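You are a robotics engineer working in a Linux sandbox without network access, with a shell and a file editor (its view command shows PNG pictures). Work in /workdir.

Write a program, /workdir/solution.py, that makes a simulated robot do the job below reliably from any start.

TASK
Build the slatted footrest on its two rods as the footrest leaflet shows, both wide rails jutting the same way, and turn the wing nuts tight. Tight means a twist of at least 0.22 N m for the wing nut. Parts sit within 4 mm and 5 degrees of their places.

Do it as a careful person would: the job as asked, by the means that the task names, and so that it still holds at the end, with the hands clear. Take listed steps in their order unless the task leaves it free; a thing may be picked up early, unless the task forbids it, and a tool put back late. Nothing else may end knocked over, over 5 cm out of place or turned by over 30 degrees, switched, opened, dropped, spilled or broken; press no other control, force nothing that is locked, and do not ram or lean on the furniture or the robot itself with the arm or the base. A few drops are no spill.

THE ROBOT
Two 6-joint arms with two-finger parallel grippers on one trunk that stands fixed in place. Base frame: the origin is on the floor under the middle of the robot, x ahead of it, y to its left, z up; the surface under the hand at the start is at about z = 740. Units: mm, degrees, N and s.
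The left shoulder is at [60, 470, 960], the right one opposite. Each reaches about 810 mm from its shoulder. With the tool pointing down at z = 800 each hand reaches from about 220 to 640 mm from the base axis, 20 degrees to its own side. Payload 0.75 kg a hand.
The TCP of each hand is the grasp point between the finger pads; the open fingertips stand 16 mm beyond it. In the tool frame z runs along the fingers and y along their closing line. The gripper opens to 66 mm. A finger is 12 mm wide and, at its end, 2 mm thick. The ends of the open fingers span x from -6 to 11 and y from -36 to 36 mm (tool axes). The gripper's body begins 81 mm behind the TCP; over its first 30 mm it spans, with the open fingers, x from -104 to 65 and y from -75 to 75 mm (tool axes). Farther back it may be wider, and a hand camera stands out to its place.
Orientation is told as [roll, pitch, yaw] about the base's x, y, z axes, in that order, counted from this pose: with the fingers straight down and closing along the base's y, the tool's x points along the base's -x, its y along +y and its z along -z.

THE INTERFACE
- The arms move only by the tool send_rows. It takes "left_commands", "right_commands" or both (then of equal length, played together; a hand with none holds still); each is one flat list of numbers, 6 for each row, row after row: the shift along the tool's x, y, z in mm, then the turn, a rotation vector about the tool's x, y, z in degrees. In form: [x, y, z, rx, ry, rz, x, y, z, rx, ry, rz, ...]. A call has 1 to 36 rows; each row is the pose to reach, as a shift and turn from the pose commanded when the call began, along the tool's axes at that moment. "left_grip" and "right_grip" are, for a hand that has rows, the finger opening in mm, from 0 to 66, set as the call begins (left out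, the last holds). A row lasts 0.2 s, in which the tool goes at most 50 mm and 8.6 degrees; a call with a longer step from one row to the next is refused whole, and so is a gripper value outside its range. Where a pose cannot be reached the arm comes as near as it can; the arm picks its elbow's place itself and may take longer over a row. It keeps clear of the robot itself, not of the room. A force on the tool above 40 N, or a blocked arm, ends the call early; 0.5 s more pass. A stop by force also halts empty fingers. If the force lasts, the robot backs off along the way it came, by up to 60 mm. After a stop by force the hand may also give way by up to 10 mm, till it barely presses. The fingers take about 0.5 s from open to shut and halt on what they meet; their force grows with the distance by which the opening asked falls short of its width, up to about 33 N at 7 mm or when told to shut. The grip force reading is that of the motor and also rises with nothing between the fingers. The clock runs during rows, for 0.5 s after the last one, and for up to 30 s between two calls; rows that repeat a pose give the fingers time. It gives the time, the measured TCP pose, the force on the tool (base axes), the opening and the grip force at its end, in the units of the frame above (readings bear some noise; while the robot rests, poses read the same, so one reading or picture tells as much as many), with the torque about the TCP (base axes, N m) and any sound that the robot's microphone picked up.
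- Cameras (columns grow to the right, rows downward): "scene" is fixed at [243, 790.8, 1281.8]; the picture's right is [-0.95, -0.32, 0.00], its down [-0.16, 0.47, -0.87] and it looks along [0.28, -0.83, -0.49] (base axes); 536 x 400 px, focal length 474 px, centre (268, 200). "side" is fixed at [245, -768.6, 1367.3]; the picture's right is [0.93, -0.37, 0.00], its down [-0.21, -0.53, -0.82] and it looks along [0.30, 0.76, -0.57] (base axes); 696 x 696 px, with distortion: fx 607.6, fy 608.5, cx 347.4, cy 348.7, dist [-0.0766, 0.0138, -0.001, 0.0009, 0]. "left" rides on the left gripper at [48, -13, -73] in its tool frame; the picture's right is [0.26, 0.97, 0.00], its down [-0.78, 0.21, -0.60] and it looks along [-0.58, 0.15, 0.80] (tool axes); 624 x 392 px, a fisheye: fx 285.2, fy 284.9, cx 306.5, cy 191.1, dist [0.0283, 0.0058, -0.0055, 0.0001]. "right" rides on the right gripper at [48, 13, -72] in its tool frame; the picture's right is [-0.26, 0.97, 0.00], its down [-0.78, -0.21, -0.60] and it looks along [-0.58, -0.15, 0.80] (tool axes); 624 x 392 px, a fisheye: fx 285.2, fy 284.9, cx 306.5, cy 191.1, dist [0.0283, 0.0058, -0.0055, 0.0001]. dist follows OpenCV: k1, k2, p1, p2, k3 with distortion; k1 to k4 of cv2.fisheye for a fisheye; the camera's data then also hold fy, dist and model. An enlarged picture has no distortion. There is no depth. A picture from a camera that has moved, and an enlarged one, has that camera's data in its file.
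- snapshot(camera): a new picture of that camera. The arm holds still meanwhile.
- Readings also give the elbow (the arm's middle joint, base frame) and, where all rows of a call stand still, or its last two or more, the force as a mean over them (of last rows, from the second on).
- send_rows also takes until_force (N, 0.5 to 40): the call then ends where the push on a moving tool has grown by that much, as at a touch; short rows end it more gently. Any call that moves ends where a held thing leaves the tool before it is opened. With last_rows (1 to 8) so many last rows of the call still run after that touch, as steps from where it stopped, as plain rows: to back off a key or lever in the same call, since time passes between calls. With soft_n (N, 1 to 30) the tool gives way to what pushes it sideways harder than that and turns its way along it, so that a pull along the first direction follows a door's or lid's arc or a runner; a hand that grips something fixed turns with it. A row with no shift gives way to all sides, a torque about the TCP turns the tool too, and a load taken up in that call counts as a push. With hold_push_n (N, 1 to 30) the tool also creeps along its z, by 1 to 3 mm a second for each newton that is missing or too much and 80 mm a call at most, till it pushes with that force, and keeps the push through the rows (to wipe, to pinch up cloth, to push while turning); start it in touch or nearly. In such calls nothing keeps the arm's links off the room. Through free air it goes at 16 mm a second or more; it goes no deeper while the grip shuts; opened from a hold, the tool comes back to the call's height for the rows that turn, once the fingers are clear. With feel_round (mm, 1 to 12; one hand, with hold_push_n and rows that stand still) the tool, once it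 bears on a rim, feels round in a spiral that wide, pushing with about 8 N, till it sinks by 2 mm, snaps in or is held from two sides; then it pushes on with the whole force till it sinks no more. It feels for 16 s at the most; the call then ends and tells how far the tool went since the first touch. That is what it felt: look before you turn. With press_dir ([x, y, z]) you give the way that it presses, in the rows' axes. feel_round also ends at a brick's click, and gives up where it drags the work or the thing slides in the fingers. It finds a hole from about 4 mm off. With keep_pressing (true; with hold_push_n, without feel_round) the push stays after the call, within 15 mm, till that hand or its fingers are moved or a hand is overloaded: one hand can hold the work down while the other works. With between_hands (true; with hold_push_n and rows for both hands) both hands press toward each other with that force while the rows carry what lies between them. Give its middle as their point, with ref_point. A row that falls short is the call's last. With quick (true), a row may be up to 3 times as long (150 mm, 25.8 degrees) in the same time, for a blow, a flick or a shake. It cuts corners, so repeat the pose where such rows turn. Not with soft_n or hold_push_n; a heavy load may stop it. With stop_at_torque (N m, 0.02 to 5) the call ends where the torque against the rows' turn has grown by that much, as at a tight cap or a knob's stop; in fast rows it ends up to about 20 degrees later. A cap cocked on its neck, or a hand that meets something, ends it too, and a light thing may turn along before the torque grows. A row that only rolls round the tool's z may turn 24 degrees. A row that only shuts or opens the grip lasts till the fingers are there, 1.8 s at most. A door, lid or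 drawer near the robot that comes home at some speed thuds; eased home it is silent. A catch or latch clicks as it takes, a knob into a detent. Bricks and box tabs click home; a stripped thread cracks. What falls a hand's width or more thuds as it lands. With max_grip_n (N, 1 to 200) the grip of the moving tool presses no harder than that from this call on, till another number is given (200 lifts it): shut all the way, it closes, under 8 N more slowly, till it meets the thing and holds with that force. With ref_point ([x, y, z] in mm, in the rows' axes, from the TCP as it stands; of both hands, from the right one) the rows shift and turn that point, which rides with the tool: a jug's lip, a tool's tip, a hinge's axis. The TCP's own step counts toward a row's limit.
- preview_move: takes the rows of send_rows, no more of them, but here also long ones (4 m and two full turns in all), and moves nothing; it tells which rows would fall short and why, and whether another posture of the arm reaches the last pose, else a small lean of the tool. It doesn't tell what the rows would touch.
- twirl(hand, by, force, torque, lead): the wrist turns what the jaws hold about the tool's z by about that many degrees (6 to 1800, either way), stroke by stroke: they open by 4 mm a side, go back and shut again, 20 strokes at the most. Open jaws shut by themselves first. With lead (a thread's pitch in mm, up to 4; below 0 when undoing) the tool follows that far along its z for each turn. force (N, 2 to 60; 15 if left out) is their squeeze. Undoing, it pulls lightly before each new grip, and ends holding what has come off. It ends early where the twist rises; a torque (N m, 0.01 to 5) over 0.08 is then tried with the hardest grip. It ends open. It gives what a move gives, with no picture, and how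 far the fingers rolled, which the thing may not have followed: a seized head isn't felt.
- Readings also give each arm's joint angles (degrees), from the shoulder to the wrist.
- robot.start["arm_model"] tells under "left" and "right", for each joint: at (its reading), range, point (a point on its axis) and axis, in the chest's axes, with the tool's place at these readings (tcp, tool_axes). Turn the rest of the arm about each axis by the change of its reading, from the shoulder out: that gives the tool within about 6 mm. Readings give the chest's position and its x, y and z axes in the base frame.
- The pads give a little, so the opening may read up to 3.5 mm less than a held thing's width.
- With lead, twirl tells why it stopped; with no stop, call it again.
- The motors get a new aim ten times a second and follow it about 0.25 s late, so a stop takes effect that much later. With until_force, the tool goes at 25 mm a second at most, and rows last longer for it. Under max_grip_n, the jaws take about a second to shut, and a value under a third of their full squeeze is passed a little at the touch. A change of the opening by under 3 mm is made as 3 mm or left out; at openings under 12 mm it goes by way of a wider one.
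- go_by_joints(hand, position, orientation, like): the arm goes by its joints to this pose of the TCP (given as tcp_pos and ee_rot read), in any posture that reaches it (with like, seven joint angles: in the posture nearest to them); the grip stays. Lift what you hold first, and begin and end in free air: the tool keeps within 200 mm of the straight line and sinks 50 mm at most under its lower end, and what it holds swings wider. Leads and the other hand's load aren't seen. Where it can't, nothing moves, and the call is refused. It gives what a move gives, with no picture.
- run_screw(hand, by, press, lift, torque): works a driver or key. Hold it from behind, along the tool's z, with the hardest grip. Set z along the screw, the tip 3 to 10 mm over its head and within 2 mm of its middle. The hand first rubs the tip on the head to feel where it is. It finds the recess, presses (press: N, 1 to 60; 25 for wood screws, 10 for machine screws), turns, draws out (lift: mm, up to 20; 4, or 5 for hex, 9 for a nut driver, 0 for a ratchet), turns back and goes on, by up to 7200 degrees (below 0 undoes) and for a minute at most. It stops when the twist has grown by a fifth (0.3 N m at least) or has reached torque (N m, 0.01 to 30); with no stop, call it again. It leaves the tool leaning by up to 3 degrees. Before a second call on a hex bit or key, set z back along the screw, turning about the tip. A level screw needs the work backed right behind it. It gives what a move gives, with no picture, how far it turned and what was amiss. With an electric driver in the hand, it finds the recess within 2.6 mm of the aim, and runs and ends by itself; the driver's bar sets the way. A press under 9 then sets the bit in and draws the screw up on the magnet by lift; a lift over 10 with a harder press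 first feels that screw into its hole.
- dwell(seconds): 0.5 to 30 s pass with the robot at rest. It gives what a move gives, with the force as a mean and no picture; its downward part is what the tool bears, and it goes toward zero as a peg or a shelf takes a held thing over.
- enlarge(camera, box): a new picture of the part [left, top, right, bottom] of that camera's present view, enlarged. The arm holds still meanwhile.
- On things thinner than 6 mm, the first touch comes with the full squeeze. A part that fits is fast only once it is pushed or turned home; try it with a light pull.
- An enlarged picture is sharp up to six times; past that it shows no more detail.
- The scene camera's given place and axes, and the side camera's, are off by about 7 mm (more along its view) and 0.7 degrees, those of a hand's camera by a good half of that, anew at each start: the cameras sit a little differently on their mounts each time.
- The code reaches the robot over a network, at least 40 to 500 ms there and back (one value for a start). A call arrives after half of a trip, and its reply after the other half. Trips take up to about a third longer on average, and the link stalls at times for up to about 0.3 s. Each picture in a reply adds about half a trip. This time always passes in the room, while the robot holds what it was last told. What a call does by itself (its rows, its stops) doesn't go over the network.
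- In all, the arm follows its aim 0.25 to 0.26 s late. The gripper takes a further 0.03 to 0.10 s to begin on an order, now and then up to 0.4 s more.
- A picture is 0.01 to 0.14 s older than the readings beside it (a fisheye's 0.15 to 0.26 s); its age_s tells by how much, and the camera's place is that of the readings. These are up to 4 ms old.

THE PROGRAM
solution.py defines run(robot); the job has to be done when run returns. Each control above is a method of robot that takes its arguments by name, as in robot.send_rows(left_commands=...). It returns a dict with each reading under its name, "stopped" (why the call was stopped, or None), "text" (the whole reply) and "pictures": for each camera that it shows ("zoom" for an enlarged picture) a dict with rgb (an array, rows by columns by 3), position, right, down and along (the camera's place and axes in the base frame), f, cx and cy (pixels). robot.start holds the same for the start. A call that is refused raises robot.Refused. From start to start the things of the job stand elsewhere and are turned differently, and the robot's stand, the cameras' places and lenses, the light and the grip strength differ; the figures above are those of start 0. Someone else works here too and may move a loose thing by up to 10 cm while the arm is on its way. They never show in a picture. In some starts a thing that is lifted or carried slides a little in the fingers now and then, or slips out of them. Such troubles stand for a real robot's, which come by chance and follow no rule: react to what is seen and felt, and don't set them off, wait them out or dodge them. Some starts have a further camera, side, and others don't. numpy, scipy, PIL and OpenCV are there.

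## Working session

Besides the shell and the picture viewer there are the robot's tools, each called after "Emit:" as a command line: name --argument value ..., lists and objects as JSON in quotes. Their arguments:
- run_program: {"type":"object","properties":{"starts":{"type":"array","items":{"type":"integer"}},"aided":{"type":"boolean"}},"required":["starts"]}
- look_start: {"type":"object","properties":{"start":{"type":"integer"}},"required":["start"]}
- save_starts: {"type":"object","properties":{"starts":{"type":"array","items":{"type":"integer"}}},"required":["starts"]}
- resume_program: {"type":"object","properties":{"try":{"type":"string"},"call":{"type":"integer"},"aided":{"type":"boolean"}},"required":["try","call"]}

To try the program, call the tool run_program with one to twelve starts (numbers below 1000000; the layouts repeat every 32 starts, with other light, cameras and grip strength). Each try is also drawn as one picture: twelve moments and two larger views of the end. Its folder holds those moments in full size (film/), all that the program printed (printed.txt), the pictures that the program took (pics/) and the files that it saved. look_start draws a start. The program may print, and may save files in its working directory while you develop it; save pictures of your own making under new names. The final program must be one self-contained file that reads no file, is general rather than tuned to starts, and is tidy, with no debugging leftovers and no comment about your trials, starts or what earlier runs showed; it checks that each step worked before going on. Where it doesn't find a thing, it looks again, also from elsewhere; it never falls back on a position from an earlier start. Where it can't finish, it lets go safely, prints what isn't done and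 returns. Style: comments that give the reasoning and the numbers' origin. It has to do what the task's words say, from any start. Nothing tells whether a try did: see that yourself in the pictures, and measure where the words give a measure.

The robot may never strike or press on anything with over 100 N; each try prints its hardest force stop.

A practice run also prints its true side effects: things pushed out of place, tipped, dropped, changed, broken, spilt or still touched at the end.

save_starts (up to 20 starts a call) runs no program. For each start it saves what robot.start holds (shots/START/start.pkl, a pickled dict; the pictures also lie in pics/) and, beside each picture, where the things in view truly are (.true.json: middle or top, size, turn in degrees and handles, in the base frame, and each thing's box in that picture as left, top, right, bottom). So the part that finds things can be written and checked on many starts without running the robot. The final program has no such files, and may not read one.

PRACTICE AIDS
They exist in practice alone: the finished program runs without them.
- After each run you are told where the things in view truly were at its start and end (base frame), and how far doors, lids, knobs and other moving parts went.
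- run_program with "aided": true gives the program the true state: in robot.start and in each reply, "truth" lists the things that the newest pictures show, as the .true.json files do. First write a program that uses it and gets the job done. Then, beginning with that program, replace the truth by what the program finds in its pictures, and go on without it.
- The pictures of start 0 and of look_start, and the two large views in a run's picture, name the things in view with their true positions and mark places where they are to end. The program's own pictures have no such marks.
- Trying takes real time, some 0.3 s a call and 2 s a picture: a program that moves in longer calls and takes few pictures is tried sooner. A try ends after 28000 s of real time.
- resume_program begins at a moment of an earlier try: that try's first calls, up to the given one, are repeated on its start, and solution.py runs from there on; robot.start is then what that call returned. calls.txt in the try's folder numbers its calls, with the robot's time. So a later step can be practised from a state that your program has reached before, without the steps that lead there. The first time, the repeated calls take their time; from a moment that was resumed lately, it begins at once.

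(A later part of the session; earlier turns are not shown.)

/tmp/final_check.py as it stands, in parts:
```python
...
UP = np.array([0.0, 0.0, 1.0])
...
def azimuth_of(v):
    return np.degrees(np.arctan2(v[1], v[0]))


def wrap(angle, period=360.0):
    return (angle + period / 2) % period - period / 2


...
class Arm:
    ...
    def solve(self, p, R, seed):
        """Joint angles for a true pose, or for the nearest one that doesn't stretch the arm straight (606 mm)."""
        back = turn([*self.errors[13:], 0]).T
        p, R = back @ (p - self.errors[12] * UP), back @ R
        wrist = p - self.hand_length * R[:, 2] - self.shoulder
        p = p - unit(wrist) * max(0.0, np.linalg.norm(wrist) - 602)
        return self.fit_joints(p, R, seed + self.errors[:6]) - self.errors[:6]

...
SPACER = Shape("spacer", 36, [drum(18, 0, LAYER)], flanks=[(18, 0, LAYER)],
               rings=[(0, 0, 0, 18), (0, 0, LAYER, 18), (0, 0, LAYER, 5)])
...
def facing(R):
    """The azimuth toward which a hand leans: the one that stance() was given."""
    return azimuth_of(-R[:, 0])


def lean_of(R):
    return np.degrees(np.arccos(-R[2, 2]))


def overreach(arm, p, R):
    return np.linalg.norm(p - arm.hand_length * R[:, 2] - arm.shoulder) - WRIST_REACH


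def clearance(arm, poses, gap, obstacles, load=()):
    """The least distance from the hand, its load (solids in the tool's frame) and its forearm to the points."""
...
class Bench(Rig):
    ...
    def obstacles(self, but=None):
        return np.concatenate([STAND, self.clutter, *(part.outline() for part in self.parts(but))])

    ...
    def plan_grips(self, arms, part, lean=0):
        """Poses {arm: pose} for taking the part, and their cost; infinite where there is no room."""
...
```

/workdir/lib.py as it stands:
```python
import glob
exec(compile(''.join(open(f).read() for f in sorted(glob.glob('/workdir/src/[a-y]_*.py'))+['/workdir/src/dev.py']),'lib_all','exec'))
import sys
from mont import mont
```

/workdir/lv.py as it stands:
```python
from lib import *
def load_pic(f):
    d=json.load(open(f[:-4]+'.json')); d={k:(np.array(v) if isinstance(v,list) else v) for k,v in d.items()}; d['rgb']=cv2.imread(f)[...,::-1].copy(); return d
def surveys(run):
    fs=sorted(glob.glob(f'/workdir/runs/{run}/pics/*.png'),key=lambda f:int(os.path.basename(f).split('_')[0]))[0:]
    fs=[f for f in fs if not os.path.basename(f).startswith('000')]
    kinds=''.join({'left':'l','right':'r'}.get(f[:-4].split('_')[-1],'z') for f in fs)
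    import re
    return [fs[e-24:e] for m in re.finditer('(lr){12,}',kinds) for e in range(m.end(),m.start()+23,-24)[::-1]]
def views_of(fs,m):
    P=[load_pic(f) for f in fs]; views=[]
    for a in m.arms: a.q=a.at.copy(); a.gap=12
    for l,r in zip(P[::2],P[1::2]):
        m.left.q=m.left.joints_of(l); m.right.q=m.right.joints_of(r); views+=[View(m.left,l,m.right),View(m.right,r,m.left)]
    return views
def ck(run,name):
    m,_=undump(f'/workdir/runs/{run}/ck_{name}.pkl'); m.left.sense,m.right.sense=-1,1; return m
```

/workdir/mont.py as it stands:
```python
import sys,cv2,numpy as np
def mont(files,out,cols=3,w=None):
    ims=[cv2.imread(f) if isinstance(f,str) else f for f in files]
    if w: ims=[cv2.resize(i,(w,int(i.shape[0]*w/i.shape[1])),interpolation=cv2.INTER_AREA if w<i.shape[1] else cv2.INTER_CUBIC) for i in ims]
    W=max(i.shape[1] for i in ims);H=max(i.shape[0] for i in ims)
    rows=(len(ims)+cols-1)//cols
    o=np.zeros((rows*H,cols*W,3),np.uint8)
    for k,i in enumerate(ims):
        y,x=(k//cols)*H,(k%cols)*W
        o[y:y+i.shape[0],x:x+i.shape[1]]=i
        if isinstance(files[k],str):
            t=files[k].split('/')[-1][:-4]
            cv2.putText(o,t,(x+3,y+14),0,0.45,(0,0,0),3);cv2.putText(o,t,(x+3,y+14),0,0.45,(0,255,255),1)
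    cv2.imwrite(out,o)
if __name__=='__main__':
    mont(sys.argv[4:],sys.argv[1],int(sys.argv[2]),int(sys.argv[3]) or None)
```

Emit:
run_program --starts '[132,133,134,137,140,141,147,148,154,156,158,159]'

```text
start 132: the program ran to its end; ended at 2033 s after 1307 calls; force stops 0; side effects: none; picture: runs/041_start132/film.png
truly, at the start (base frame, mm): round spacer middle [452.0, 155.0, 750.0], turned 64.0 degrees; round spacer middle [511.0, 322.0, 750.0], turned 55.0 degrees; footrest slat middle [581.0, -177.0, 750.0], turned -178.0 degrees; round spacer middle [537.0, 241.0, 750.0], turned 58.0 degrees; round spacer middle [601.0, 229.0, 750.0], turned 65.0 degrees; footrest slat middle [557.0, -260.0, 750.0], turned 177.0 degrees; round spacer middle [656.0, 166.0, 750.0], turned 101.0 degrees; round spacer middle [636.0, 341.0, 750.0], turned 86.0 degrees; wide beech rail middle [511.0, -362.0, 750.0], turned 178.0 degrees; wing nut middle [461.0, 248.0, 752.0], turned 86.0 degrees; wing nut middle [443.0, 336.0, 752.0], turned 78.0 degrees; rail with two rods middle [557.0, 30.0, 817.0], turned -90.0 degrees; locking peg middle [469.0, 526.0, 760.0], turned 90.0 degrees; peg rest middle [472.0, 550.0, 750.0], turned -90.0 degrees
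truly, at the end (base frame, mm): round spacer middle [545.0, -80.0, 810.0], turned 63.0 degrees; round spacer middle [547.0, 140.0, 850.0], turned 33.0 degrees; footrest slat middle [546.0, 31.0, 830.0], turned -90.0 degrees; round spacer middle [547.0, 140.0, 810.0], turned 31.0 degrees; round spacer middle [545.0, -79.0, 770.0], turned 17.0 degrees; footrest slat middle [546.0, 31.0, 790.0], turned -90.0 degrees; round spacer middle [547.0, 140.0, 770.0], turned 124.0 degrees; round spacer middle [545.0, -80.0, 850.0], turned 40.0 degrees; wide beech rail middle [556.0, 30.0, 870.0], turned -90.0 degrees; wing nut middle [548.0, 141.0, 892.0], turned 109.0 degrees; wing nut middle [546.0, -79.0, 892.0], turned -166.0 degrees; locking peg middle [469.0, 526.0, 760.0], turned 90.0 degrees; peg rest middle [472.0, 550.0, 750.0], turned -90.0 degrees; locking peg middle [469.0, 574.0, 760.0], turned 90.0 degrees; tote side middle [541.0, 580.0, 788.0], turned -90.0 degrees; tote side middle [593.0, 580.0, 788.0], turned -90.0 degrees
DONE

start 133: the program ran to its end; ended at 1604 s after 1040 calls; force stops 0; side effects: none; picture: runs/041_start133/film.png
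truly, at the start (base frame, mm): round spacer middle [512.0, 245.0, 750.0], turned 94.0 degrees; round spacer middle [476.0, 300.0, 750.0], turned 94.0 degrees; footrest slat middle [566.0, -185.0, 750.0], turned 175.0 degrees; round spacer middle [705.0, 169.0, 750.0], turned 107.0 degrees; round spacer middle [522.0, 353.0, 750.0], turned 90.0 degrees; footrest slat middle [633.0, -276.0, 750.0], turned -176.0 degrees; round spacer middle [608.0, 310.0, 750.0], turned 58.0 degrees; round spacer middle [751.0, 322.0, 750.0], turned 105.0 degrees; wide beech rail middle [571.0, -364.0, 750.0], turned -179.0 degrees; wing nut middle [467.0, 153.0, 752.0], turned 91.0 degrees; wing nut middle [449.0, 216.0, 752.0], turned 75.0 degrees; rail with two rods middle [557.0, 30.0, 817.0], turned -90.0 degrees; locking peg middle [469.0, 526.0, 760.0], turned 90.0 degrees; peg rest middle [472.0, 550.0, 750.0], turned -90.0 degrees
truly, at the end (base frame, mm): round spacer middle [547.0, -81.0, 770.0], turned 40.0 degrees; round spacer middle [548.0, 140.0, 810.0], turned 76.0 degrees; footrest slat middle [548.0, 29.0, 830.0], turned -90.0 degrees; round spacer middle [549.0, 140.0, 770.0], turned 100.0 degrees; round spacer middle [548.0, -80.0, 850.0], turned 33.0 degrees; footrest slat middle [547.0, 30.0, 790.0], turned -90.0 degrees; round spacer middle [548.0, -80.0, 810.0], turned 0.0 degrees; round spacer middle [548.0, 140.0, 850.0], turned 80.0 degrees; wide beech rail middle [557.0, 29.0, 870.0], turned -90.0 degrees; wing nut middle [548.0, -80.0, 892.0], turned -171.0 degrees; wing nut middle [548.0, 140.0, 892.0], turned 98.0 degrees; locking peg middle [469.0, 526.0, 760.0], turned 90.0 degrees; peg rest middle [472.0, 550.0, 750.0], turned -90.0 degrees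; locking peg middle [469.0, 575.0, 760.0], turned 90.0 degrees; tote side middle [541.0, 580.0, 788.0], turned -90.0 degrees; tote side middle [593.0, 580.0, 788.0], turned -90.0 degrees
DONE

start 134: the program ran to its end; ended at 1660 s after 1048 calls; force stops 0; side effects: none; picture: runs/041_start134/film.png
truly, at the start (base frame, mm): round spacer middle [537.0, 238.0, 750.0], turned 81.0 degrees; round spacer middle [509.0, 309.0, 750.0], turned 112.0 degrees; footrest slat middle [537.0, -172.0, 750.0], turned 179.0 degrees; round spacer middle [599.0, 261.0, 750.0], turned 96.0 degrees; round spacer middle [587.0, 317.0, 750.0], turned 84.0 degrees; footrest slat middle [585.0, -266.0, 750.0], turned -178.0 degrees; round spacer middle [663.0, 223.0, 750.0], turned 95.0 degrees; round spacer middle [697.0, 306.0, 750.0], turned 102.0 degrees; wide beech rail middle [593.0, -338.0, 750.0], turned 179.0 degrees; wing nut middle [441.0, 168.0, 752.0], turned 86.0 degrees; wing nut middle [428.0, 266.0, 752.0], turned 136.0 degrees; rail with two rods middle [557.0, 30.0, 817.0], turned -90.0 degrees
truly, at the end (base frame, mm): round spacer middle [546.0, -79.0, 770.0], turned 39.0 degrees; round spacer middle [547.0, 141.0, 850.0], turned 99.0 degrees; footrest slat middle [546.0, 31.0, 790.0], turned -90.0 degrees; round spacer middle [547.0, 142.0, 810.0], turned 125.0 degrees; round spacer middle [545.0, -79.0, 850.0], turned 43.0 degrees; footrest slat middle [547.0, 30.0, 830.0], turned -90.0 degrees; round spacer middle [548.0, 140.0, 770.0], turned 80.0 degrees; round spacer middle [545.0, -80.0, 810.0], turned 36.0 degrees; wide beech rail middle [556.0, 31.0, 870.0], turned -90.0 degrees; wing nut middle [546.0, -79.0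, 892.0], turned -175.0 degrees; wing nut middle [548.0, 141.0, 892.0], turned 110.0 degrees; locking peg middle [469.0, 526.0, 760.0], turned 90.0 degrees; peg rest middle [472.0, 550.0, 750.0], turned -90.0 degrees; locking peg middle [469.0, 574.0, 760.0], turned 90.0 degrees; tote side middle [541.0, 580.0, 788.0], turned -90.0 degrees; tote side middle [593.0, 580.0, 788.0], turned -90.0 degrees
DONE

start 137: the program ran to its end; ended at 1706 s after 1092 calls; force stops 0; side effects: none; picture: runs/041_start137/film.png
truly, at the start (base frame, mm): round spacer middle [527.0, 252.0, 750.0], turned 88.0 degrees; round spacer middle [449.0, 252.0, 750.0], turned 106.0 degrees; footrest slat middle [582.0, -185.0, 750.0], turned 180.0 degrees; round spacer middle [702.0, 166.0, 750.0], turned 76.0 degrees; round spacer middle [611.0, 299.0, 750.0], turned 93.0 degrees; footrest slat middle [592.0, -256.0, 750.0], turned 176.0 degrees; round spacer middle [719.0, 245.0, 750.0], turned 86.0 degrees; round spacer middle [627.0, 369.0, 750.0], turned 85.0 degrees; wide beech rail middle [598.0, -339.0, 750.0], turned 178.0 degrees; wing nut middle [388.0, 160.0, 752.0], turned 133.0 degrees; wing nut middle [485.0, 338.0, 752.0], turned 96.0 degrees; rail with two rods middle [557.0, 30.0, 817.0], turned -90.0 degrees; locking peg middle [469.0, 526.0, 760.0], turned 90.0 degrees; peg rest middle [472.0, 550.0, 750.0], turned -90.0 degrees; tote side middle [541.0, 580.0, 788.0], turned -90.0 degrees; locking peg middle [469.0, 574.0, 760.0], turned 90.0 degrees
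truly, at the end (base frame, mm): round spacer middle [547.0, -80.0, 770.0], turned 45.0 degrees; round spacer middle [547.0, -81.0, 810.0], turned 59.0 degrees; footrest slat middle [547.0, 30.0, 830.0], turned -90.0 degrees; round spacer middle [548.0, 139.0, 770.0], turned 78.0 degrees; round spacer middle [548.0, 140.0, 850.0], turned 76.0 degrees; footrest slat middle [547.0, 29.0, 790.0], turned -90.0 degrees; round spacer middle [548.0, 139.0, 810.0], turned 78.0 degrees; round spacer middle [546.0, -80.0, 850.0], turned 15.0 degrees; wide beech rail middle [557.0, 30.0, 870.0], turned -91.0 degrees; wing nut middle [548.0, 140.0, 892.0], turned 115.0 degrees; wing nut middle [546.0, -80.0, 892.0], turned 168.0 degrees; locking peg middle [469.0, 526.0, 760.0], turned 90.0 degrees; peg rest middle [472.0, 550.0, 750.0], turned -90.0 degrees; locking peg middle [469.0, 574.0, 760.0], turned 90.0 degrees; tote side middle [541.0, 580.0, 788.0], turned -90.0 degrees; tote side middle [593.0, 580.0, 788.0], turned -90.0 degrees
DONE

start 140: the program ran to its end; ended at 1657 s after 1070 calls; force stops 0; side effects: none; picture: runs/041_start140/film.png
truly, at the start (base frame, mm): round spacer middle [541.0, 253.0, 750.0], turned 73.0 degrees; round spacer middle [501.0, 342.0, 750.0], turned 81.0 degrees; footrest slat middle [590.0, -192.0, 750.0], turned 180.0 degrees; round spacer middle [631.0, 120.0, 750.0], turned 123.0 degrees; round spacer middle [607.0, 315.0, 750.0], turned 110.0 degrees; footrest slat middle [568.0, -255.0, 750.0], turned -178.0 degrees; round spacer middle [643.0, 234.0, 750.0], turned 110.0 degrees; round spacer middle [729.0, 337.0, 750.0], turned 107.0 degrees; wide beech rail middle [443.0, -331.0, 750.0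], turned -178.0 degrees; wing nut middle [460.0, 176.0, 752.0], turned 138.0 degrees; wing nut middle [440.0, 242.0, 752.0], turned 143.0 degrees; locking peg middle [469.0, 526.0, 760.0], turned 90.0 degrees; peg rest middle [472.0, 550.0, 750.0], turned -90.0 degrees; rail with two rods middle [557.0, 30.0, 817.0], turned -90.0 degrees; locking peg middle [469.0, 574.0, 760.0], turned 90.0 degrees; tote side middle [541.0, 580.0, 788.0], turned -90.0 degrees
truly, at the end (base frame, mm): round spacer middle [548.0, 139.0, 810.0], turned 67.0 degrees; round spacer middle [548.0, -80.0, 850.0], turned 17.0 degrees; footrest slat middle [548.0, 30.0, 790.0], turned -90.0 degrees; round spacer middle [548.0, -81.0, 770.0], turned 72.0 degrees; round spacer middle [547.0, -80.0, 810.0], turned 46.0 degrees; footrest slat middle [548.0, 31.0, 830.0], turned -90.0 degrees; round spacer middle [548.0, 140.0, 770.0], turned 100.0 degrees; round spacer middle [547.0, 139.0, 850.0], turned 77.0 degrees; wide beech rail middle [558.0, 30.0, 870.0], turned -90.0 degrees; wing nut middle [548.0, -80.0, 892.0], turned -173.0 degrees; wing nut middle [548.0, 140.0, 892.0], turned 95.0 degrees; locking peg middle [469.0, 526.0, 760.0], turned 90.0 degrees; peg rest middle [472.0, 550.0, 750.0], turned -90.0 degrees; locking peg middle [469.0, 574.0, 760.0], turned 90.0 degrees; tote side middle [541.0, 580.0, 788.0], turned -90.0 degrees; tote side middle [593.0, 580.0, 788.0], turned -90.0 degrees
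DONE

start 141: the program ran to its end; ended at 1210 s after 739 calls; force stops 0; side effects: none; picture: runs/041_start141/film.png
truly, at the start (base frame, mm): round spacer middle [507.0, 253.0, 750.0], turned 77.0 degrees; round spacer middle [511.0, 319.0, 750.0], turned 129.0 degrees; footrest slat middle [558.0, -183.0, 750.0], turned 177.0 degrees; round spacer middle [665.0, 179.0, 750.0], turned 88.0 degrees; round spacer middle [611.0, 288.0, 750.0], turned 107.0 degrees; footrest slat middle [562.0, -256.0, 750.0], turned -177.0 degrees; round spacer middle [628.0, 122.0, 750.0], turned 72.0 degrees; round spacer middle [734.0, 325.0, 750.0], turned 117.0 degrees; wide beech rail middle [624.0, -340.0, 750.0], turned -176.0 degrees; wing nut middle [441.0, 144.0, 752.0], turned 101.0 degrees; wing nut middle [342.0, 292.0, 752.0], turned 102.0 degrees; locking peg middle [469.0, 526.0, 760.0], turned 90.0 degrees; peg rest middle [472.0, 550.0, 750.0], turned -90.0 degrees; tote side middle [541.0, 580.0, 788.0], turned -90.0 degrees; locking peg middle [469.0, 575.0, 760.0], turned 90.0 degrees; tote side middle [593.0, 580.0, 788.0], turned -90.0 degrees
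truly, at the end (base frame, mm): round spacer middle [547.0, -80.0, 770.0], turned -3.0 degrees; round spacer middle [548.0, 140.0, 850.0], turned 123.0 degrees; footrest slat middle [548.0, 30.0, 830.0], turned -89.0 degrees; round spacer middle [547.0, 139.0, 770.0], turned 77.0 degrees; round spacer middle [546.0, 140.0, 810.0], turned 92.0 degrees; footrest slat middle [548.0, 30.0, 790.0], turned -90.0 degrees; round spacer middle [628.0, 122.0, 750.0], turned 72.0 degrees; round spacer middle [547.0, -79.0, 810.0], turned 61.0 degrees; wide beech rail middle [624.0, -340.0, 750.0], turned -176.0 degrees; wing nut middle [441.0, 144.0, 752.0], turned 101.0 degrees; wing nut middle [342.0, 292.0, 752.0], turned 102.0 degrees; locking peg middle [469.0, 526.0, 760.0], turned 90.0 degrees; peg rest middle [472.0, 550.0, 750.0], turned -90.0 degrees; locking peg middle [469.0, 575.0, 760.0], turned 90.0 degrees; tote side middle [541.0, 580.0, 788.0], turned -90.0 degrees; tote side middle [593.0, 580.0, 788.0], turned -90.0 degrees
Not done from 8 a spacer on the right rod

start 147: the program ran to its end; ended at 1846 s after 1062 calls; force stops 0; side effects: none; picture: runs/041_start147/film.png
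truly, at the start (base frame, mm): round spacer middle [479.0, 233.0, 750.0], turned 57.0 degrees; round spacer middle [459.0, 334.0, 750.0], turned 121.0 degrees; footrest slat middle [579.0, -171.0, 750.0], turned 178.0 degrees; round spacer middle [688.0, 139.0, 750.0], turned 117.0 degrees; round spacer middle [594.0, 305.0, 750.0], turned 120.0 degrees; footrest slat middle [505.0, -239.0, 750.0], turned -178.0 degrees; round spacer middle [603.0, 234.0, 750.0], turned 65.0 degrees; round spacer middle [559.0, 372.0, 750.0], turned 103.0 degrees; wide beech rail middle [623.0, -334.0, 750.0], turned 175.0 degrees; wing nut middle [382.0, 207.0, 752.0], turned 122.0 degrees; wing nut middle [378.0, 298.0, 752.0], turned 85.0 degrees; rail with two rods middle [557.0, 30.0, 817.0], turned -90.0 degrees; locking peg middle [469.0, 526.0, 760.0], turned 90.0 degrees; peg rest middle [472.0, 550.0, 750.0], turned -90.0 degrees; locking peg middle [469.0, 574.0, 760.0], turned 90.0 degrees
truly, at the end (base frame, mm): round spacer middle [548.0, 140.0, 810.0], turned 55.0 degrees; round spacer middle [547.0, 140.0, 850.0], turned 109.0 degrees; footrest slat middle [547.0, 30.0, 830.0], turned -90.0 degrees; round spacer middle [549.0, 140.0, 770.0], turned 124.0 degrees; round spacer middle [546.0, -79.0, 810.0], turned 58.0 degrees; footrest slat middle [547.0, 29.0, 790.0], turned -90.0 degrees; round spacer middle [546.0, -79.0, 770.0], turned -5.0 degrees; round spacer middle [546.0, -79.0, 850.0], turned 41.0 degrees; wide beech rail middle [556.0, 30.0, 870.0], turned -90.0 degrees; wing nut middle [548.0, 140.0, 892.0], turned 111.0 degrees; wing nut middle [546.0, -80.0, 892.0], turned 169.0 degrees; locking peg middle [469.0, 526.0, 760.0], turned 90.0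 degrees; peg rest middle [472.0, 550.0, 750.0], turned -90.0 degrees; locking peg middle [469.0, 574.0, 760.0], turned 90.0 degrees; tote side middle [541.0, 580.0, 788.0], turned -90.0 degrees; tote side middle [593.0, 580.0, 788.0], turned -90.0 degrees
DONE

start 148: the program ran to its end; ended at 1589 s after 1030 calls; force stops 0; side effects: none; picture: runs/041_start148/film.png
truly, at the start (base frame, mm): round spacer middle [468.0, 177.0, 750.0], turned 108.0 degrees; round spacer middle [401.0, 304.0, 750.0], turned 70.0 degrees; footrest slat middle [582.0, -185.0, 750.0], turned 180.0 degrees; round spacer middle [523.0, 251.0, 750.0], turned 122.0 degrees; round spacer middle [593.0, 360.0, 750.0], turned 90.0 degrees; footrest slat middle [566.0, -240.0, 750.0], turned 180.0 degrees; round spacer middle [662.0, 198.0, 750.0], turned 119.0 degrees; round spacer middle [690.0, 278.0, 750.0], turned 68.0 degrees; wide beech rail middle [493.0, -339.0, 750.0], turned 171.0 degrees; wing nut middle [417.0, 170.0, 752.0], turned 94.0 degrees; wing nut middle [478.0, 323.0, 752.0], turned 111.0 degrees; locking peg middle [469.0, 526.0, 760.0], turned 90.0 degrees; peg rest middle [472.0, 550.0, 750.0], turned -90.0 degrees; rail with two rods middle [557.0, 30.0, 817.0], turned -90.0 degrees; locking peg middle [469.0, 574.0, 760.0], turned 90.0 degrees; tote side middle [541.0, 580.0, 788.0], turned -90.0 degrees
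truly, at the end (base frame, mm): round spacer middle [546.0, -79.0, 770.0], turned 41.0 degrees; round spacer middle [547.0, 141.0, 850.0], turned 33.0 degrees; footrest slat middle [547.0, 31.0, 830.0], turned -90.0 degrees; round spacer middle [547.0, 140.0, 810.0], turned 123.0 degrees; round spacer middle [546.0, -80.0, 850.0], turned 42.0 degrees; footrest slat middle [547.0, 31.0, 790.0], turned -90.0 degrees; round spacer middle [547.0, 140.0, 770.0], turned 112.0 degrees; round spacer middle [546.0, -79.0, 810.0], turned 18.0 degrees; wide beech rail middle [556.0, 31.0, 870.0], turned -90.0 degrees; wing nut middle [548.0, 141.0, 892.0], turned 98.0 degrees; wing nut middle [547.0, -79.0, 892.0], turned 27.0 degrees; locking peg middle [469.0, 526.0, 760.0], turned 90.0 degrees; peg rest middle [472.0, 550.0, 750.0], turned -90.0 degrees; locking peg middle [469.0, 574.0, 760.0], turned 90.0 degrees; tote side middle [541.0, 580.0, 788.0], turned -90.0 degrees; short board stand middle [567.0, 580.0, 758.0], turned 0.0 degrees
DONE

start 154: the program ran to its end; ended at 1777 s after 1041 calls; force stops 0; side effects: none; picture: runs/041_start154/film.png
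truly, at the start (base frame, mm): round spacer middle [414.0, 185.0, 750.0], turned 109.0 degrees; round spacer middle [502.0, 283.0, 750.0], turned 85.0 degrees; footrest slat middle [539.0, -172.0, 750.0], turned 175.0 degrees; round spacer middle [684.0, 113.0, 750.0], turned 58.0 degrees; round spacer middle [528.0, 355.0, 750.0], turned 73.0 degrees; footrest slat middle [653.0, -267.0, 750.0], turned 174.0 degrees; round spacer middle [683.0, 203.0, 750.0], turned 86.0 degrees; round spacer middle [636.0, 296.0, 750.0], turned 119.0 degrees; wide beech rail middle [563.0, -353.0, 750.0], turned 179.0 degrees; wing nut middle [356.0, 193.0, 752.0], turned 103.0 degrees; wing nut middle [474.0, 346.0, 752.0], turned 82.0 degrees; locking peg middle [469.0, 526.0, 760.0], turned 90.0 degrees; rail with two rods middle [557.0, 30.0, 817.0], turned -90.0 degrees; peg rest middle [472.0, 550.0, 750.0], turned -90.0 degrees; locking peg middle [469.0, 574.0, 760.0], turned 90.0 degrees; tote side middle [541.0, 580.0, 788.0], turned -90.0 degrees
truly, at the end (base frame, mm): round spacer middle [547.0, 139.0, 850.0], turned 113.0 degrees; round spacer middle [547.0, 139.0, 810.0], turned 79.0 degrees; footrest slat middle [547.0, 29.0, 830.0], turned -90.0 degrees; round spacer middle [547.0, -81.0, 770.0], turned 25.0 degrees; round spacer middle [546.0, -80.0, 850.0], turned 17.0 degrees; footrest slat middle [547.0, 30.0, 790.0], turned -90.0 degrees; round spacer middle [547.0, 140.0, 770.0], turned 78.0 degrees; round spacer middle [547.0, -81.0, 810.0], turned 60.0 degrees; wide beech rail middle [557.0, 30.0, 870.0], turned -90.0 degrees; wing nut middle [548.0, 140.0, 892.0], turned 111.0 degrees; wing nut middle [547.0, -80.0, 892.0], turned -173.0 degrees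; locking peg middle [469.0, 526.0, 760.0], turned 90.0 degrees; peg rest middle [472.0, 550.0, 750.0], turned -90.0 degrees; locking peg middle [469.0, 574.0, 760.0], turned 90.0 degrees; tote side middle [541.0, 580.0, 788.0], turned -90.0 degrees; tote side middle [593.0, 580.0, 788.0], turned -90.0 degrees
DONE

start 156: the program ran to its end; ended at 1880 s after 988 calls; force stops 0; side effects: none; picture: runs/041_start156/film.png
truly, at the start (base frame, mm): round spacer middle [537.0, 251.0, 750.0], turned 119.0 degrees; round spacer middle [539.0, 317.0, 750.0], turned 72.0 degrees; footrest slat middle [530.0, -178.0, 750.0], turned 177.0 degrees; round spacer middle [672.0, 149.0, 750.0], turned 97.0 degrees; round spacer middle [601.0, 344.0, 750.0], turned 99.0 degrees; footrest slat middle [520.0, -271.0, 750.0], turned -178.0 degrees; round spacer middle [653.0, 206.0, 750.0], turned 78.0 degrees; round spacer middle [620.0, 271.0, 750.0], turned 64.0 degrees; wide beech rail middle [535.0, -352.0, 750.0], turned 178.0 degrees; wing nut middle [339.0, 155.0, 752.0], turned 80.0 degrees; wing nut middle [365.0, 259.0, 752.0], turned 106.0 degrees; locking peg middle [469.0, 526.0, 760.0], turned 90.0 degrees; rail with two rods middle [557.0, 30.0, 817.0], turned -90.0 degrees; peg rest middle [472.0, 550.0, 750.0], turned -90.0 degrees; locking peg middle [469.0, 574.0, 760.0], turned 90.0 degrees; tote side middle [541.0, 580.0, 788.0], turned -90.0 degrees
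truly, at the end (base frame, mm): round spacer middle [547.0, 139.0, 810.0], turned 78.0 degrees; round spacer middle [547.0, 140.0, 850.0], turned 80.0 degrees; footrest slat middle [547.0, 29.0, 790.0], turned -90.0 degrees; round spacer middle [547.0, -80.0, 770.0], turned 61.0 degrees; round spacer middle [547.0, -80.0, 850.0], turned 60.0 degrees; footrest slat middle [547.0, 29.0, 830.0], turned -90.0 degrees; round spacer middle [547.0, 139.0, 770.0], turned 78.0 degrees; round spacer middle [546.0, -80.0, 810.0], turned 33.0 degrees; wide beech rail middle [557.0, 30.0, 870.0], turned -90.0 degrees; wing nut middle [547.0, -80.0, 892.0], turned -11.0 degrees; wing nut middle [548.0, 140.0, 892.0], turned 112.0 degrees; tote side middle [541.0, 580.0, 788.0], turned -90.0 degrees; short board stand middle [567.0, 580.0, 758.0], turned 0.0 degrees; tote side middle [593.0, 580.0, 788.0], turned -90.0 degrees; pale trial block middle [632.0, -575.0, 750.0], turned -90.0 degrees
DONE

start 158: the program ran to its end; ended at 1769 s after 1049 calls; force stops 0; side effects: none; picture: runs/041_start158/film.png
truly, at the start (base frame, mm): round spacer middle [659.0, 121.0, 750.0], turned 56.0 degrees; round spacer middle [403.0, 296.0, 750.0], turned 89.0 degrees; footrest slat middle [458.0, -186.0, 750.0], turned 175.0 degrees; round spacer middle [599.0, 235.0, 750.0], turned 77.0 degrees; round spacer middle [541.0, 353.0, 750.0], turned 72.0 degrees; footrest slat middle [582.0, -253.0, 750.0], turned 180.0 degrees; round spacer middle [683.0, 206.0, 750.0], turned 90.0 degrees; round spacer middle [599.0, 313.0, 750.0], turned 88.0 degrees; wide beech rail middle [631.0, -347.0, 750.0], turned 174.0 degrees; wing nut middle [425.0, 141.0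, 752.0], turned 83.0 degrees; wing nut middle [482.0, 246.0, 752.0], turned 96.0 degrees; locking peg middle [469.0, 574.0, 760.0], turned 90.0 degrees; tote side middle [541.0, 580.0, 788.0], turned -90.0 degrees; locking peg middle [469.0, 526.0, 760.0], turned 90.0 degrees; peg rest middle [472.0, 550.0, 750.0], turned -90.0 degrees; rail with two rods middle [557.0, 30.0, 817.0], turned -90.0 degrees
truly, at the end (base frame, mm): round spacer middle [547.0, 140.0, 770.0], turned 53.0 degrees; round spacer middle [546.0, 140.0, 850.0], turned 103.0 degrees; footrest slat middle [546.0, 31.0, 790.0], turned -90.0 degrees; round spacer middle [546.0, 141.0, 810.0], turned 75.0 degrees; round spacer middle [546.0, -80.0, 850.0], turned 17.0 degrees; footrest slat middle [546.0, 31.0, 830.0], turned -90.0 degrees; round spacer middle [546.0, -79.0, 770.0], turned 52.0 degrees; round spacer middle [547.0, -78.0, 810.0], turned 59.0 degrees; wide beech rail middle [556.0, 30.0, 870.0], turned -90.0 degrees; wing nut middle [547.0, 141.0, 892.0], turned 94.0 degrees; wing nut middle [547.0, -79.0, 892.0], turned 36.0 degrees; locking peg middle [469.0, 526.0, 760.0], turned 90.0 degrees; peg rest middle [472.0, 550.0, 750.0], turned -90.0 degrees; locking peg middle [469.0, 574.0, 760.0], turned 90.0 degrees; tote side middle [541.0, 580.0, 788.0], turned -90.0 degrees; tote side middle [593.0, 580.0, 788.0], turned -90.0 degrees
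DONE

start 159: the program ran to its end; ended at 1996 s after 1240 calls; force stops 0; side effects: none; picture: runs/041_start159/film.png
truly, at the start (base frame, mm): round spacer middle [489.0, 258.0, 750.0], turned 74.0 degrees; round spacer middle [528.0, 335.0, 750.0], turned 97.0 degrees; footrest slat middle [549.0, -188.0, 750.0], turned 177.0 degrees; round spacer middle [648.0, 148.0, 750.0], turned 58.0 degrees; round spacer middle [600.0, 246.0, 750.0], turned 86.0 degrees; footrest slat middle [597.0, -249.0, 750.0], turned -180.0 degrees; round spacer middle [676.0, 237.0, 750.0], turned 66.0 degrees; round spacer middle [630.0, 370.0, 750.0], turned 52.0 degrees; wide beech rail middle [561.0, -346.0, 750.0], turned 172.0 degrees; wing nut middle [404.0, 131.0, 752.0], turned 80.0 degrees; wing nut middle [468.0, 339.0, 752.0], turned 106.0 degrees; rail with two rods middle [557.0, 30.0, 817.0], turned -90.0 degrees; locking peg middle [469.0, 574.0, 760.0], turned 90.0 degrees; tote side middle [541.0, 580.0, 788.0], turned -90.0 degrees; locking peg middle [469.0, 526.0, 760.0], turned 90.0 degrees; peg rest middle [472.0, 550.0, 750.0], turned -90.0 degrees
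truly, at the end (base frame, mm): round spacer middle [547.0, -79.0, 810.0], turned 34.0 degrees; round spacer middle [548.0, 140.0, 850.0], turned 80.0 degrees; footrest slat middle [548.0, 31.0, 790.0], turned -90.0 degrees; round spacer middle [548.0, 140.0, 770.0], turned 45.0 degrees; round spacer middle [548.0, 140.0, 810.0], turned 77.0 degrees; footrest slat middle [547.0, 30.0, 830.0], turned -90.0 degrees; round spacer middle [546.0, -79.0, 770.0], turned 17.0 degrees; round spacer middle [546.0, -79.0, 850.0], turned -3.0 degrees; wide beech rail middle [557.0, 31.0, 870.0], turned -90.0 degrees; wing nut middle [548.0, 141.0, 892.0], turned 111.0 degrees; wing nut middle [546.0, -79.0, 892.0], turned 0.0 degrees; locking peg middle [469.0, 526.0, 760.0], turned 90.0 degrees; peg rest middle [472.0, 550.0, 750.0], turned -90.0 degrees; locking peg middle [469.0, 574.0, 760.0], turned 90.0 degrees; tote side middle [541.0, 580.0, 788.0], turned -90.0 degrees; tote side middle [593.0, 580.0, 788.0], turned -90.0 degrees
DONE
```

```bash
cd /workdir; grep -h -E "Trouble|Mishap" runs/041_start1*/log.txt /dev/null | cut -d' ' -f3- | sed 's/[0-9.]* mm/N mm/; s/row [0-9]*/row N/' | sort | uniq -c | sort -rn; grep -E "Trouble" runs/041_start1*/log.txt | cut -c1-170; cd /tmp; cat > /tmp/d6.py <<'E'
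import sys; sys.path.insert(0,'/workdir')
from lv import *
for run,xy in (('041_start141',(628,122)),('041_start140',(631,120))):
  for c in ('s0','s1','s2','s3','s4','s5','s6'):
    m=ck(run,c); arm=m.left
    for part in m.loose:
        if part.shape is not SPACER or np.linalg.norm(part.p[:2]-xy)>20: continue
        poses,cost=m.plan_grips([arm],part,30)
        if cost==np.inf: print(run,c,part.p.round(),'inf'); continue
        p,R=poses[arm]
        ob=m.obstacles(part); rooms=[clearance(arm,[(p+z*UP,R)],52,ob) for z in (0,25,50)]
        d=np.array([clearance(arm,[(p+z*UP,R) for z in (0,25,50)],52,o[None]) for o in ob[np.linalg.norm(ob-p,axis=1)<250]]); w=ob[np.linalg.norm(ob-p,axis=1)<250][d.argmin()]
        print(run,c,part.p.round(),'cost %.1f'%cost,'lean %.0f'%lean_of(R),'swing %.0f'%wrap(facing(R)-azimuth_of(part.p-arm.shoulder)),'tilt %.0f'%np.degrees(np.arcsin(R[2,1])),'over %.0f'%overreach(arm,p,R),'room',np.round(rooms),'at',w.round(), arm.solve(p,R,arm.at).round(1))
E
python3 /tmp/d6.py
```

```text
     10 Mishap the jaws shut to N mm on the wing nut
      7 Trouble no spacer was found where the fingers can get at it
      2 Trouble the spacer is not where it was seen
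      2 Trouble a move was stopped in row N (left hand): the held thing left the tool; the commanded pose is now the measured one
      1 Trouble the wing nut is not where it was seen
      1 Trouble the left rod is not where it was
      1 Trouble a move was stopped in row N (right hand): the held thing left the tool; the commanded pose is now the measured one
      1 Mishap a move was stopped in row N (left hand): the held thing left the tool; the commanded pose is now the measured one
runs/041_start132/log.txt:254 415s Trouble the spacer is not where it was seen
runs/041_start132/log.txt:524 829s Trouble a move was stopped in row 8 (right hand): the held thing left the tool; the commanded pose is now the measured one
runs/041_start132/log.txt:618 954s Trouble the left rod is not where it was
runs/041_start137/log.txt:474 761s Trouble the wing nut is not where it was seen
runs/041_start140/log.txt:101 160s Trouble the spacer is not where it was seen
runs/041_start141/log.txt:373 678s Trouble no spacer was found where the fingers can get at it
runs/041_start141/log.txt:433 753s Trouble no spacer was found where the fingers can get at it
runs/041_start141/log.txt:493 840s Trouble no spacer was found where the fingers can get at it
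runs/041_start141/log.txt:553 926s Trouble no spacer was found where the fingers can get at it
runs/041_start141/log.txt:613 1013s Trouble no spacer was found where the fingers can get at it
runs/041_start141/log.txt:673 1101s Trouble no spacer was found where the fingers can get at it
runs/041_start141/log.txt:733 1188s Trouble no spacer was found where the fingers can get at it
runs/041_start159/log.txt:454 773s Trouble a move was stopped in row 5 (left hand): the held thing left the tool; the commanded pose is now the measured one
runs/041_start159/log.txt:531 887s Trouble a move was stopped in row 5 (left hand): the held thing left the tool; the commanded pose is now the measured one
041_start141 s0 [615. 128. 739.] cost 56.8 lean 21 swing -6 tilt 0 over -18 room [2. 6. 4.] at [573. 110. 760.] [ 32.3  67.2  37.9  -0.   52.8 -11.3]
041_start141 s1 [615. 128. 739.] cost 56.8 lean 21 swing -6 tilt 0 over -18 room [2. 5. 3.] at [573. 110. 760.] [ 32.3  67.2  37.9  -0.   52.8 -11.3]
041_start141 s2 [615. 128. 739.] cost 56.8 lean 21 swing -6 tilt 0 over -18 room [2. 5. 3.] at [573. 110. 760.] [ 32.3  67.2  37.9  -0.   52.8 -11.3]
041_start141 s3 [615. 128. 739.] cost 92.4 lean 24 swing 2 tilt -11 over -17 room [0. 5. 6.] at [545. 186. 800.] [ 29.1  68.1  36.7  12.4  54.4 -14. ]
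041_start141 s4 [615. 128. 739.] inf
041_start141 s5 [615. 128. 739.] inf
041_start141 s6 [615. 128. 739.] inf
041_start140 s0 [632. 131. 740.] cost 41.5 lean 21 swing -6 tilt 0 over -5 room [5. 5. 5.] at [547. 154. 885.] [29.7 67.  37.7  6.5 52.8 -3.6]
041_start140 s1 [632. 131. 740.] cost 45.7 lean 21 swing -6 tilt 0 over -5 room [4. 4. 4.] at [548. 155. 885.] [29.7 67.  37.7  6.5 52.8 -3.6]
```

```bash
cd /workdir; awk '$1>=440 && $1<=625' runs/041_start159/log.txt | cut -c1-210 | head -40; echo; awk '$1>=505 && $1<=700' runs/041_start132/log.txt | cut -c1-210 | head -50
```

```text
440 748s load wide rail 0.93 [ 0.02  0.49 -0.1 ] [-0.1   0.01 -0.04] up [0.   0.01 1.  ] in [ 2.79  0.29 13.43] 57.50
441 751s laid [ 1.65 -0.37 -1.12] [-0. -0.  1.]
447 762s hover wide rail 0.78 0.78 [-0.22  0.41  0.78]
448 762s hover wide rail 0.86 0.92 [ 1.1   0.48 -0.96]
450 767s down [([0.55, 0.99, 0.46]), ([-0.33, -0.61, -0.07])]
451 769s shut [(57.5, ([1.23, 1.06, 0.86])), (57.5, ([ 0.48, -0.01,  0.33]))]
454 773s Trouble a move was stopped in row 5 (left hand): the held thing left the tool; the commanded pose is now the measured one
467 797s mounted 0.55 [-0.56 -0.64  0.41]
470 802s mounted 0.24 [-0.89 -0.28 -0.79]
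523 860s found [('wail', 324, 0, 91), ('wnut', 398, 133, 78), ('wnut', 461, 341, 106)]
526 878s hover wide rail 0.77 0.65 [-0.15 -0.71  1.12]
528 883s down [([-0.89,  0.13,  2.55])]
529 884s shut [(57.5, ([-0.57,  0.43,  2.47]))]
531 887s Trouble a move was stopped in row 5 (left hand): the held thing left the tool; the commanded pose is now the measured one
540 902s mounted 0.59 [ 0.17 -0.77  1.  ]
543 907s mounted 0.32 [-0.53  0.58 11.15]
596 966s found [('wail', 324, 2, 90), ('wnut', 398, 133, 80), ('wnut', 462, 341, 106)]
599 981s hover wide rail 0.90 0.86 [-0.19 -0.46 -1.12]
601 986s down [([0.48, 1.59, 3.3 ])]
602 988s shut [(57.5, ([0.67, 1.18, 3.33]))]
605 991s load wide rail 0.92 [0.36 0.23 0.13] [0.1  0.33 0.31] up [0.01 0.01 1.  ] in [ 3.5   0.33 14.18] 57.50
608 994s load wide rail 0.92 [ 0.02 -0.   -0.03] [0.02 0.01 0.02] up [-0.    0.01  1.  ] in [ 3.72  0.31 14.13] 57.50
609 996s laid [ 0.01  0.27 -1.35] [-0.  0.  1.]
615 1007s hover wide rail 0.77 0.76 [ 0.17 -0.18  0.82]
616 1007s hover wide rail 0.86 0.92 [ 0.7  -0.23 -1.03]
618 1012s down [([ 0.63, -1.53,  1.07]), ([ 0.07, -1.84, -0.19])]
619 1014s shut [(57.5, ([ 1.04, -1.57,  1.37])), (57.5, ([ 0.89, -0.94,  0.34]))]
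622 1017s load wide rail 0.80 [ 1.96 -0.3   0.29] [-0.4   0.34 -0.12] up [0.01 0.   1.  ] in [ 3.71  0.85 12.05] 57.50
623 1017s load wide rail 0.86 [0.5  1.08 0.88] [-0.   -0.06 -0.38] up [0.01 0.01 1.  ] in [ 2.23  0.38 11.03] 57.50

506 802s load wide rail 0.90 [ 0.03  0.32 -0.04] [-0.05 -0.26 -0.05] up [-0.    0.01  1.  ] in [ 2.57  0.23 12.29] 57.60
507 804s laid [-0.7   0.7   0.81] [-0.01  0.    1.  ]
513 814s hover wide rail 0.80 0.77 [ 1.1   0.18 -0.69]
514 814s hover wide rail 0.86 0.96 [ 0.41 -0.66  0.18]
516 819s down [([ 0.22,  0.24, -0.21]), ([1.72, 0.76, 1.69])]
517 821s shut [(57.6, ([ 0.32,  0.23, -0.11])), (57.6, ([1.63, 0.87, 1.79]))]
520 824s load wide rail 0.81 [ 1.57 -1.64  0.03] [0.21 0.09 0.26] up [ 0. -0.  1.] in [ 1.91  1.25 11.67] 57.60
521 824s load wide rail 0.88 [1.41 1.33 0.4 ] [ 0.13 -0.28  0.01] up [-0.  0.  1.] in [ 3.03  0.27 12.82] 57.60
524 829s Trouble a move was stopped in row 8 (right hand): the held thing left the tool; the commanded pose is now the measured one
537 851s mounted 0.20 [0.54 1.09 0.25]
540 856s mounted 0.22 [ 0.27 -0.33 -0.03]
593 911s found [('wail', 394, 1, 90), ('wnut', 433, 341, 78), ('wnut', 452, 253, 87)]
597 932s hover wide rail 0.79 0.76 [ 0.58  0.41 -0.01]
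598 932s hover wide rail 0.86 0.94 [ 0.11 -0.18  0.8 ]
600 937s down [([ 0.56, -1.26,  1.56]), ([ 0.84, -0.67,  1.05])]
601 938s shut [(57.6, ([ 0.97, -1.26,  1.54])), (57.6, ([ 1.2 , -0.61,  0.93]))]
604 941s load wide rail 0.80 [ 2.28 -1.22 -0.15] [-0.28 -0.09 -0.04] up [0.01 0.   1.  ] in [ 3.23  1.26 13.04] 57.60
605 941s load wide rail 0.87 [0.98 1.38 0.45] [-0.02 -0.29 -0.22] up [0. 0. 1.] in [ 2.5   0.27 12.06] 57.60
609 949s load wide rail 0.85 [ 0.02 -0.13 -0.04] [-0.6  -0.04  0.08] up [0.01 0.   1.  ] in [ 4.17  1.28 12.54] 57.60
610 949s rod 0.75 [-0.46 -0.13  1.23] [1.45 1.57 1.5 ]
611 949s load wide rail 0.89 [-0.   -0.03  0.05] [-0.27 -0.15  0.01] up [0.   0.01 1.  ] in [ 3.69  0.27 11.32] 57.60
612 949s rod 0.84 [-1.12 -1.68  1.02] [1.37 1.69 1.5 ]
615 954s load wide rail 0.85 [-0.02 -1.56 -4.58] [-1.49 -0.01 -0.32] up [0.01 0.02 1.  ] in [ 5.06  1.26 17.29] 57.60
616 954s rod 0.00 [0. 0. 0.] [4. 4. 3.]
617 954s load wide rail 0.90 [-0.02 -0.03  0.03] [-0.9  -0.    0.01] up [0.   0.02 1.  ] in [ 3.7   0.29 11.27] 57.60
618 954s rod 0.79 [ 0.02 -2.11  0.  ] [0.18 2.57 3.  ]
618 954s Trouble the left rod is not where it was
630 980s mounted 0.23 [ 1.19  0.8  -0.16]
633 984s mounted 0.25 [ 0.41 -0.26  8.02]
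686 1040s found [('wail', 394, 1, 90), ('wnut', 434, 341, 78), ('wnut', 453, 253, 87)]
690 1061s hover wide rail 0.79 0.77 [ 0.7   0.41 -0.28]
691 1061s hover wide rail 0.86 0.96 [ 0.11 -0.34  0.5 ]
693 1067s down [([ 0.7 , -0.43,  0.93]), ([ 1.01, -0.49,  0.67])]
694 1068s shut [(57.6, ([ 0.7 , -0.89,  1.04])), (57.6, ([ 1.68, -0.41,  1.24]))]
697 1071s load wide rail 0.80 [ 2.03 -1.65 -0.03] [-0.48 -0.1   0.03] up [0. 0. 1.] in [ 2.57  1.26 12.7 ] 57.60
698 1071s load wide rail 0.86 [1.45 1.11 0.7 ] [ 0.25 -0.36 -0.13] up [-0.  0.  1.] in [ 2.77  0.28 11.98] 57.60
```

```bash
cd /workdir; python3 mont.py v/m.png 2 620 runs/041_start159/L0540_mounted.jpg runs/041_start132/L0616_rod.jpg runs/041_start132/L0615_load.jpg runs/041_start132/L0609_load.jpg; cat runs/0{32,39,41}_*/log.txt | grep mounted | awk '{print int($4*20)/20}' | sort -n | uniq -c
```

```text
      2 0.1
     18 0.15
     13 0.2
      4 0.25
      9 0.3
      2 0.55
      1 0.6
      1 0.7
     14 0.75
     90 0.8
    201 0.85
    117 0.9
```

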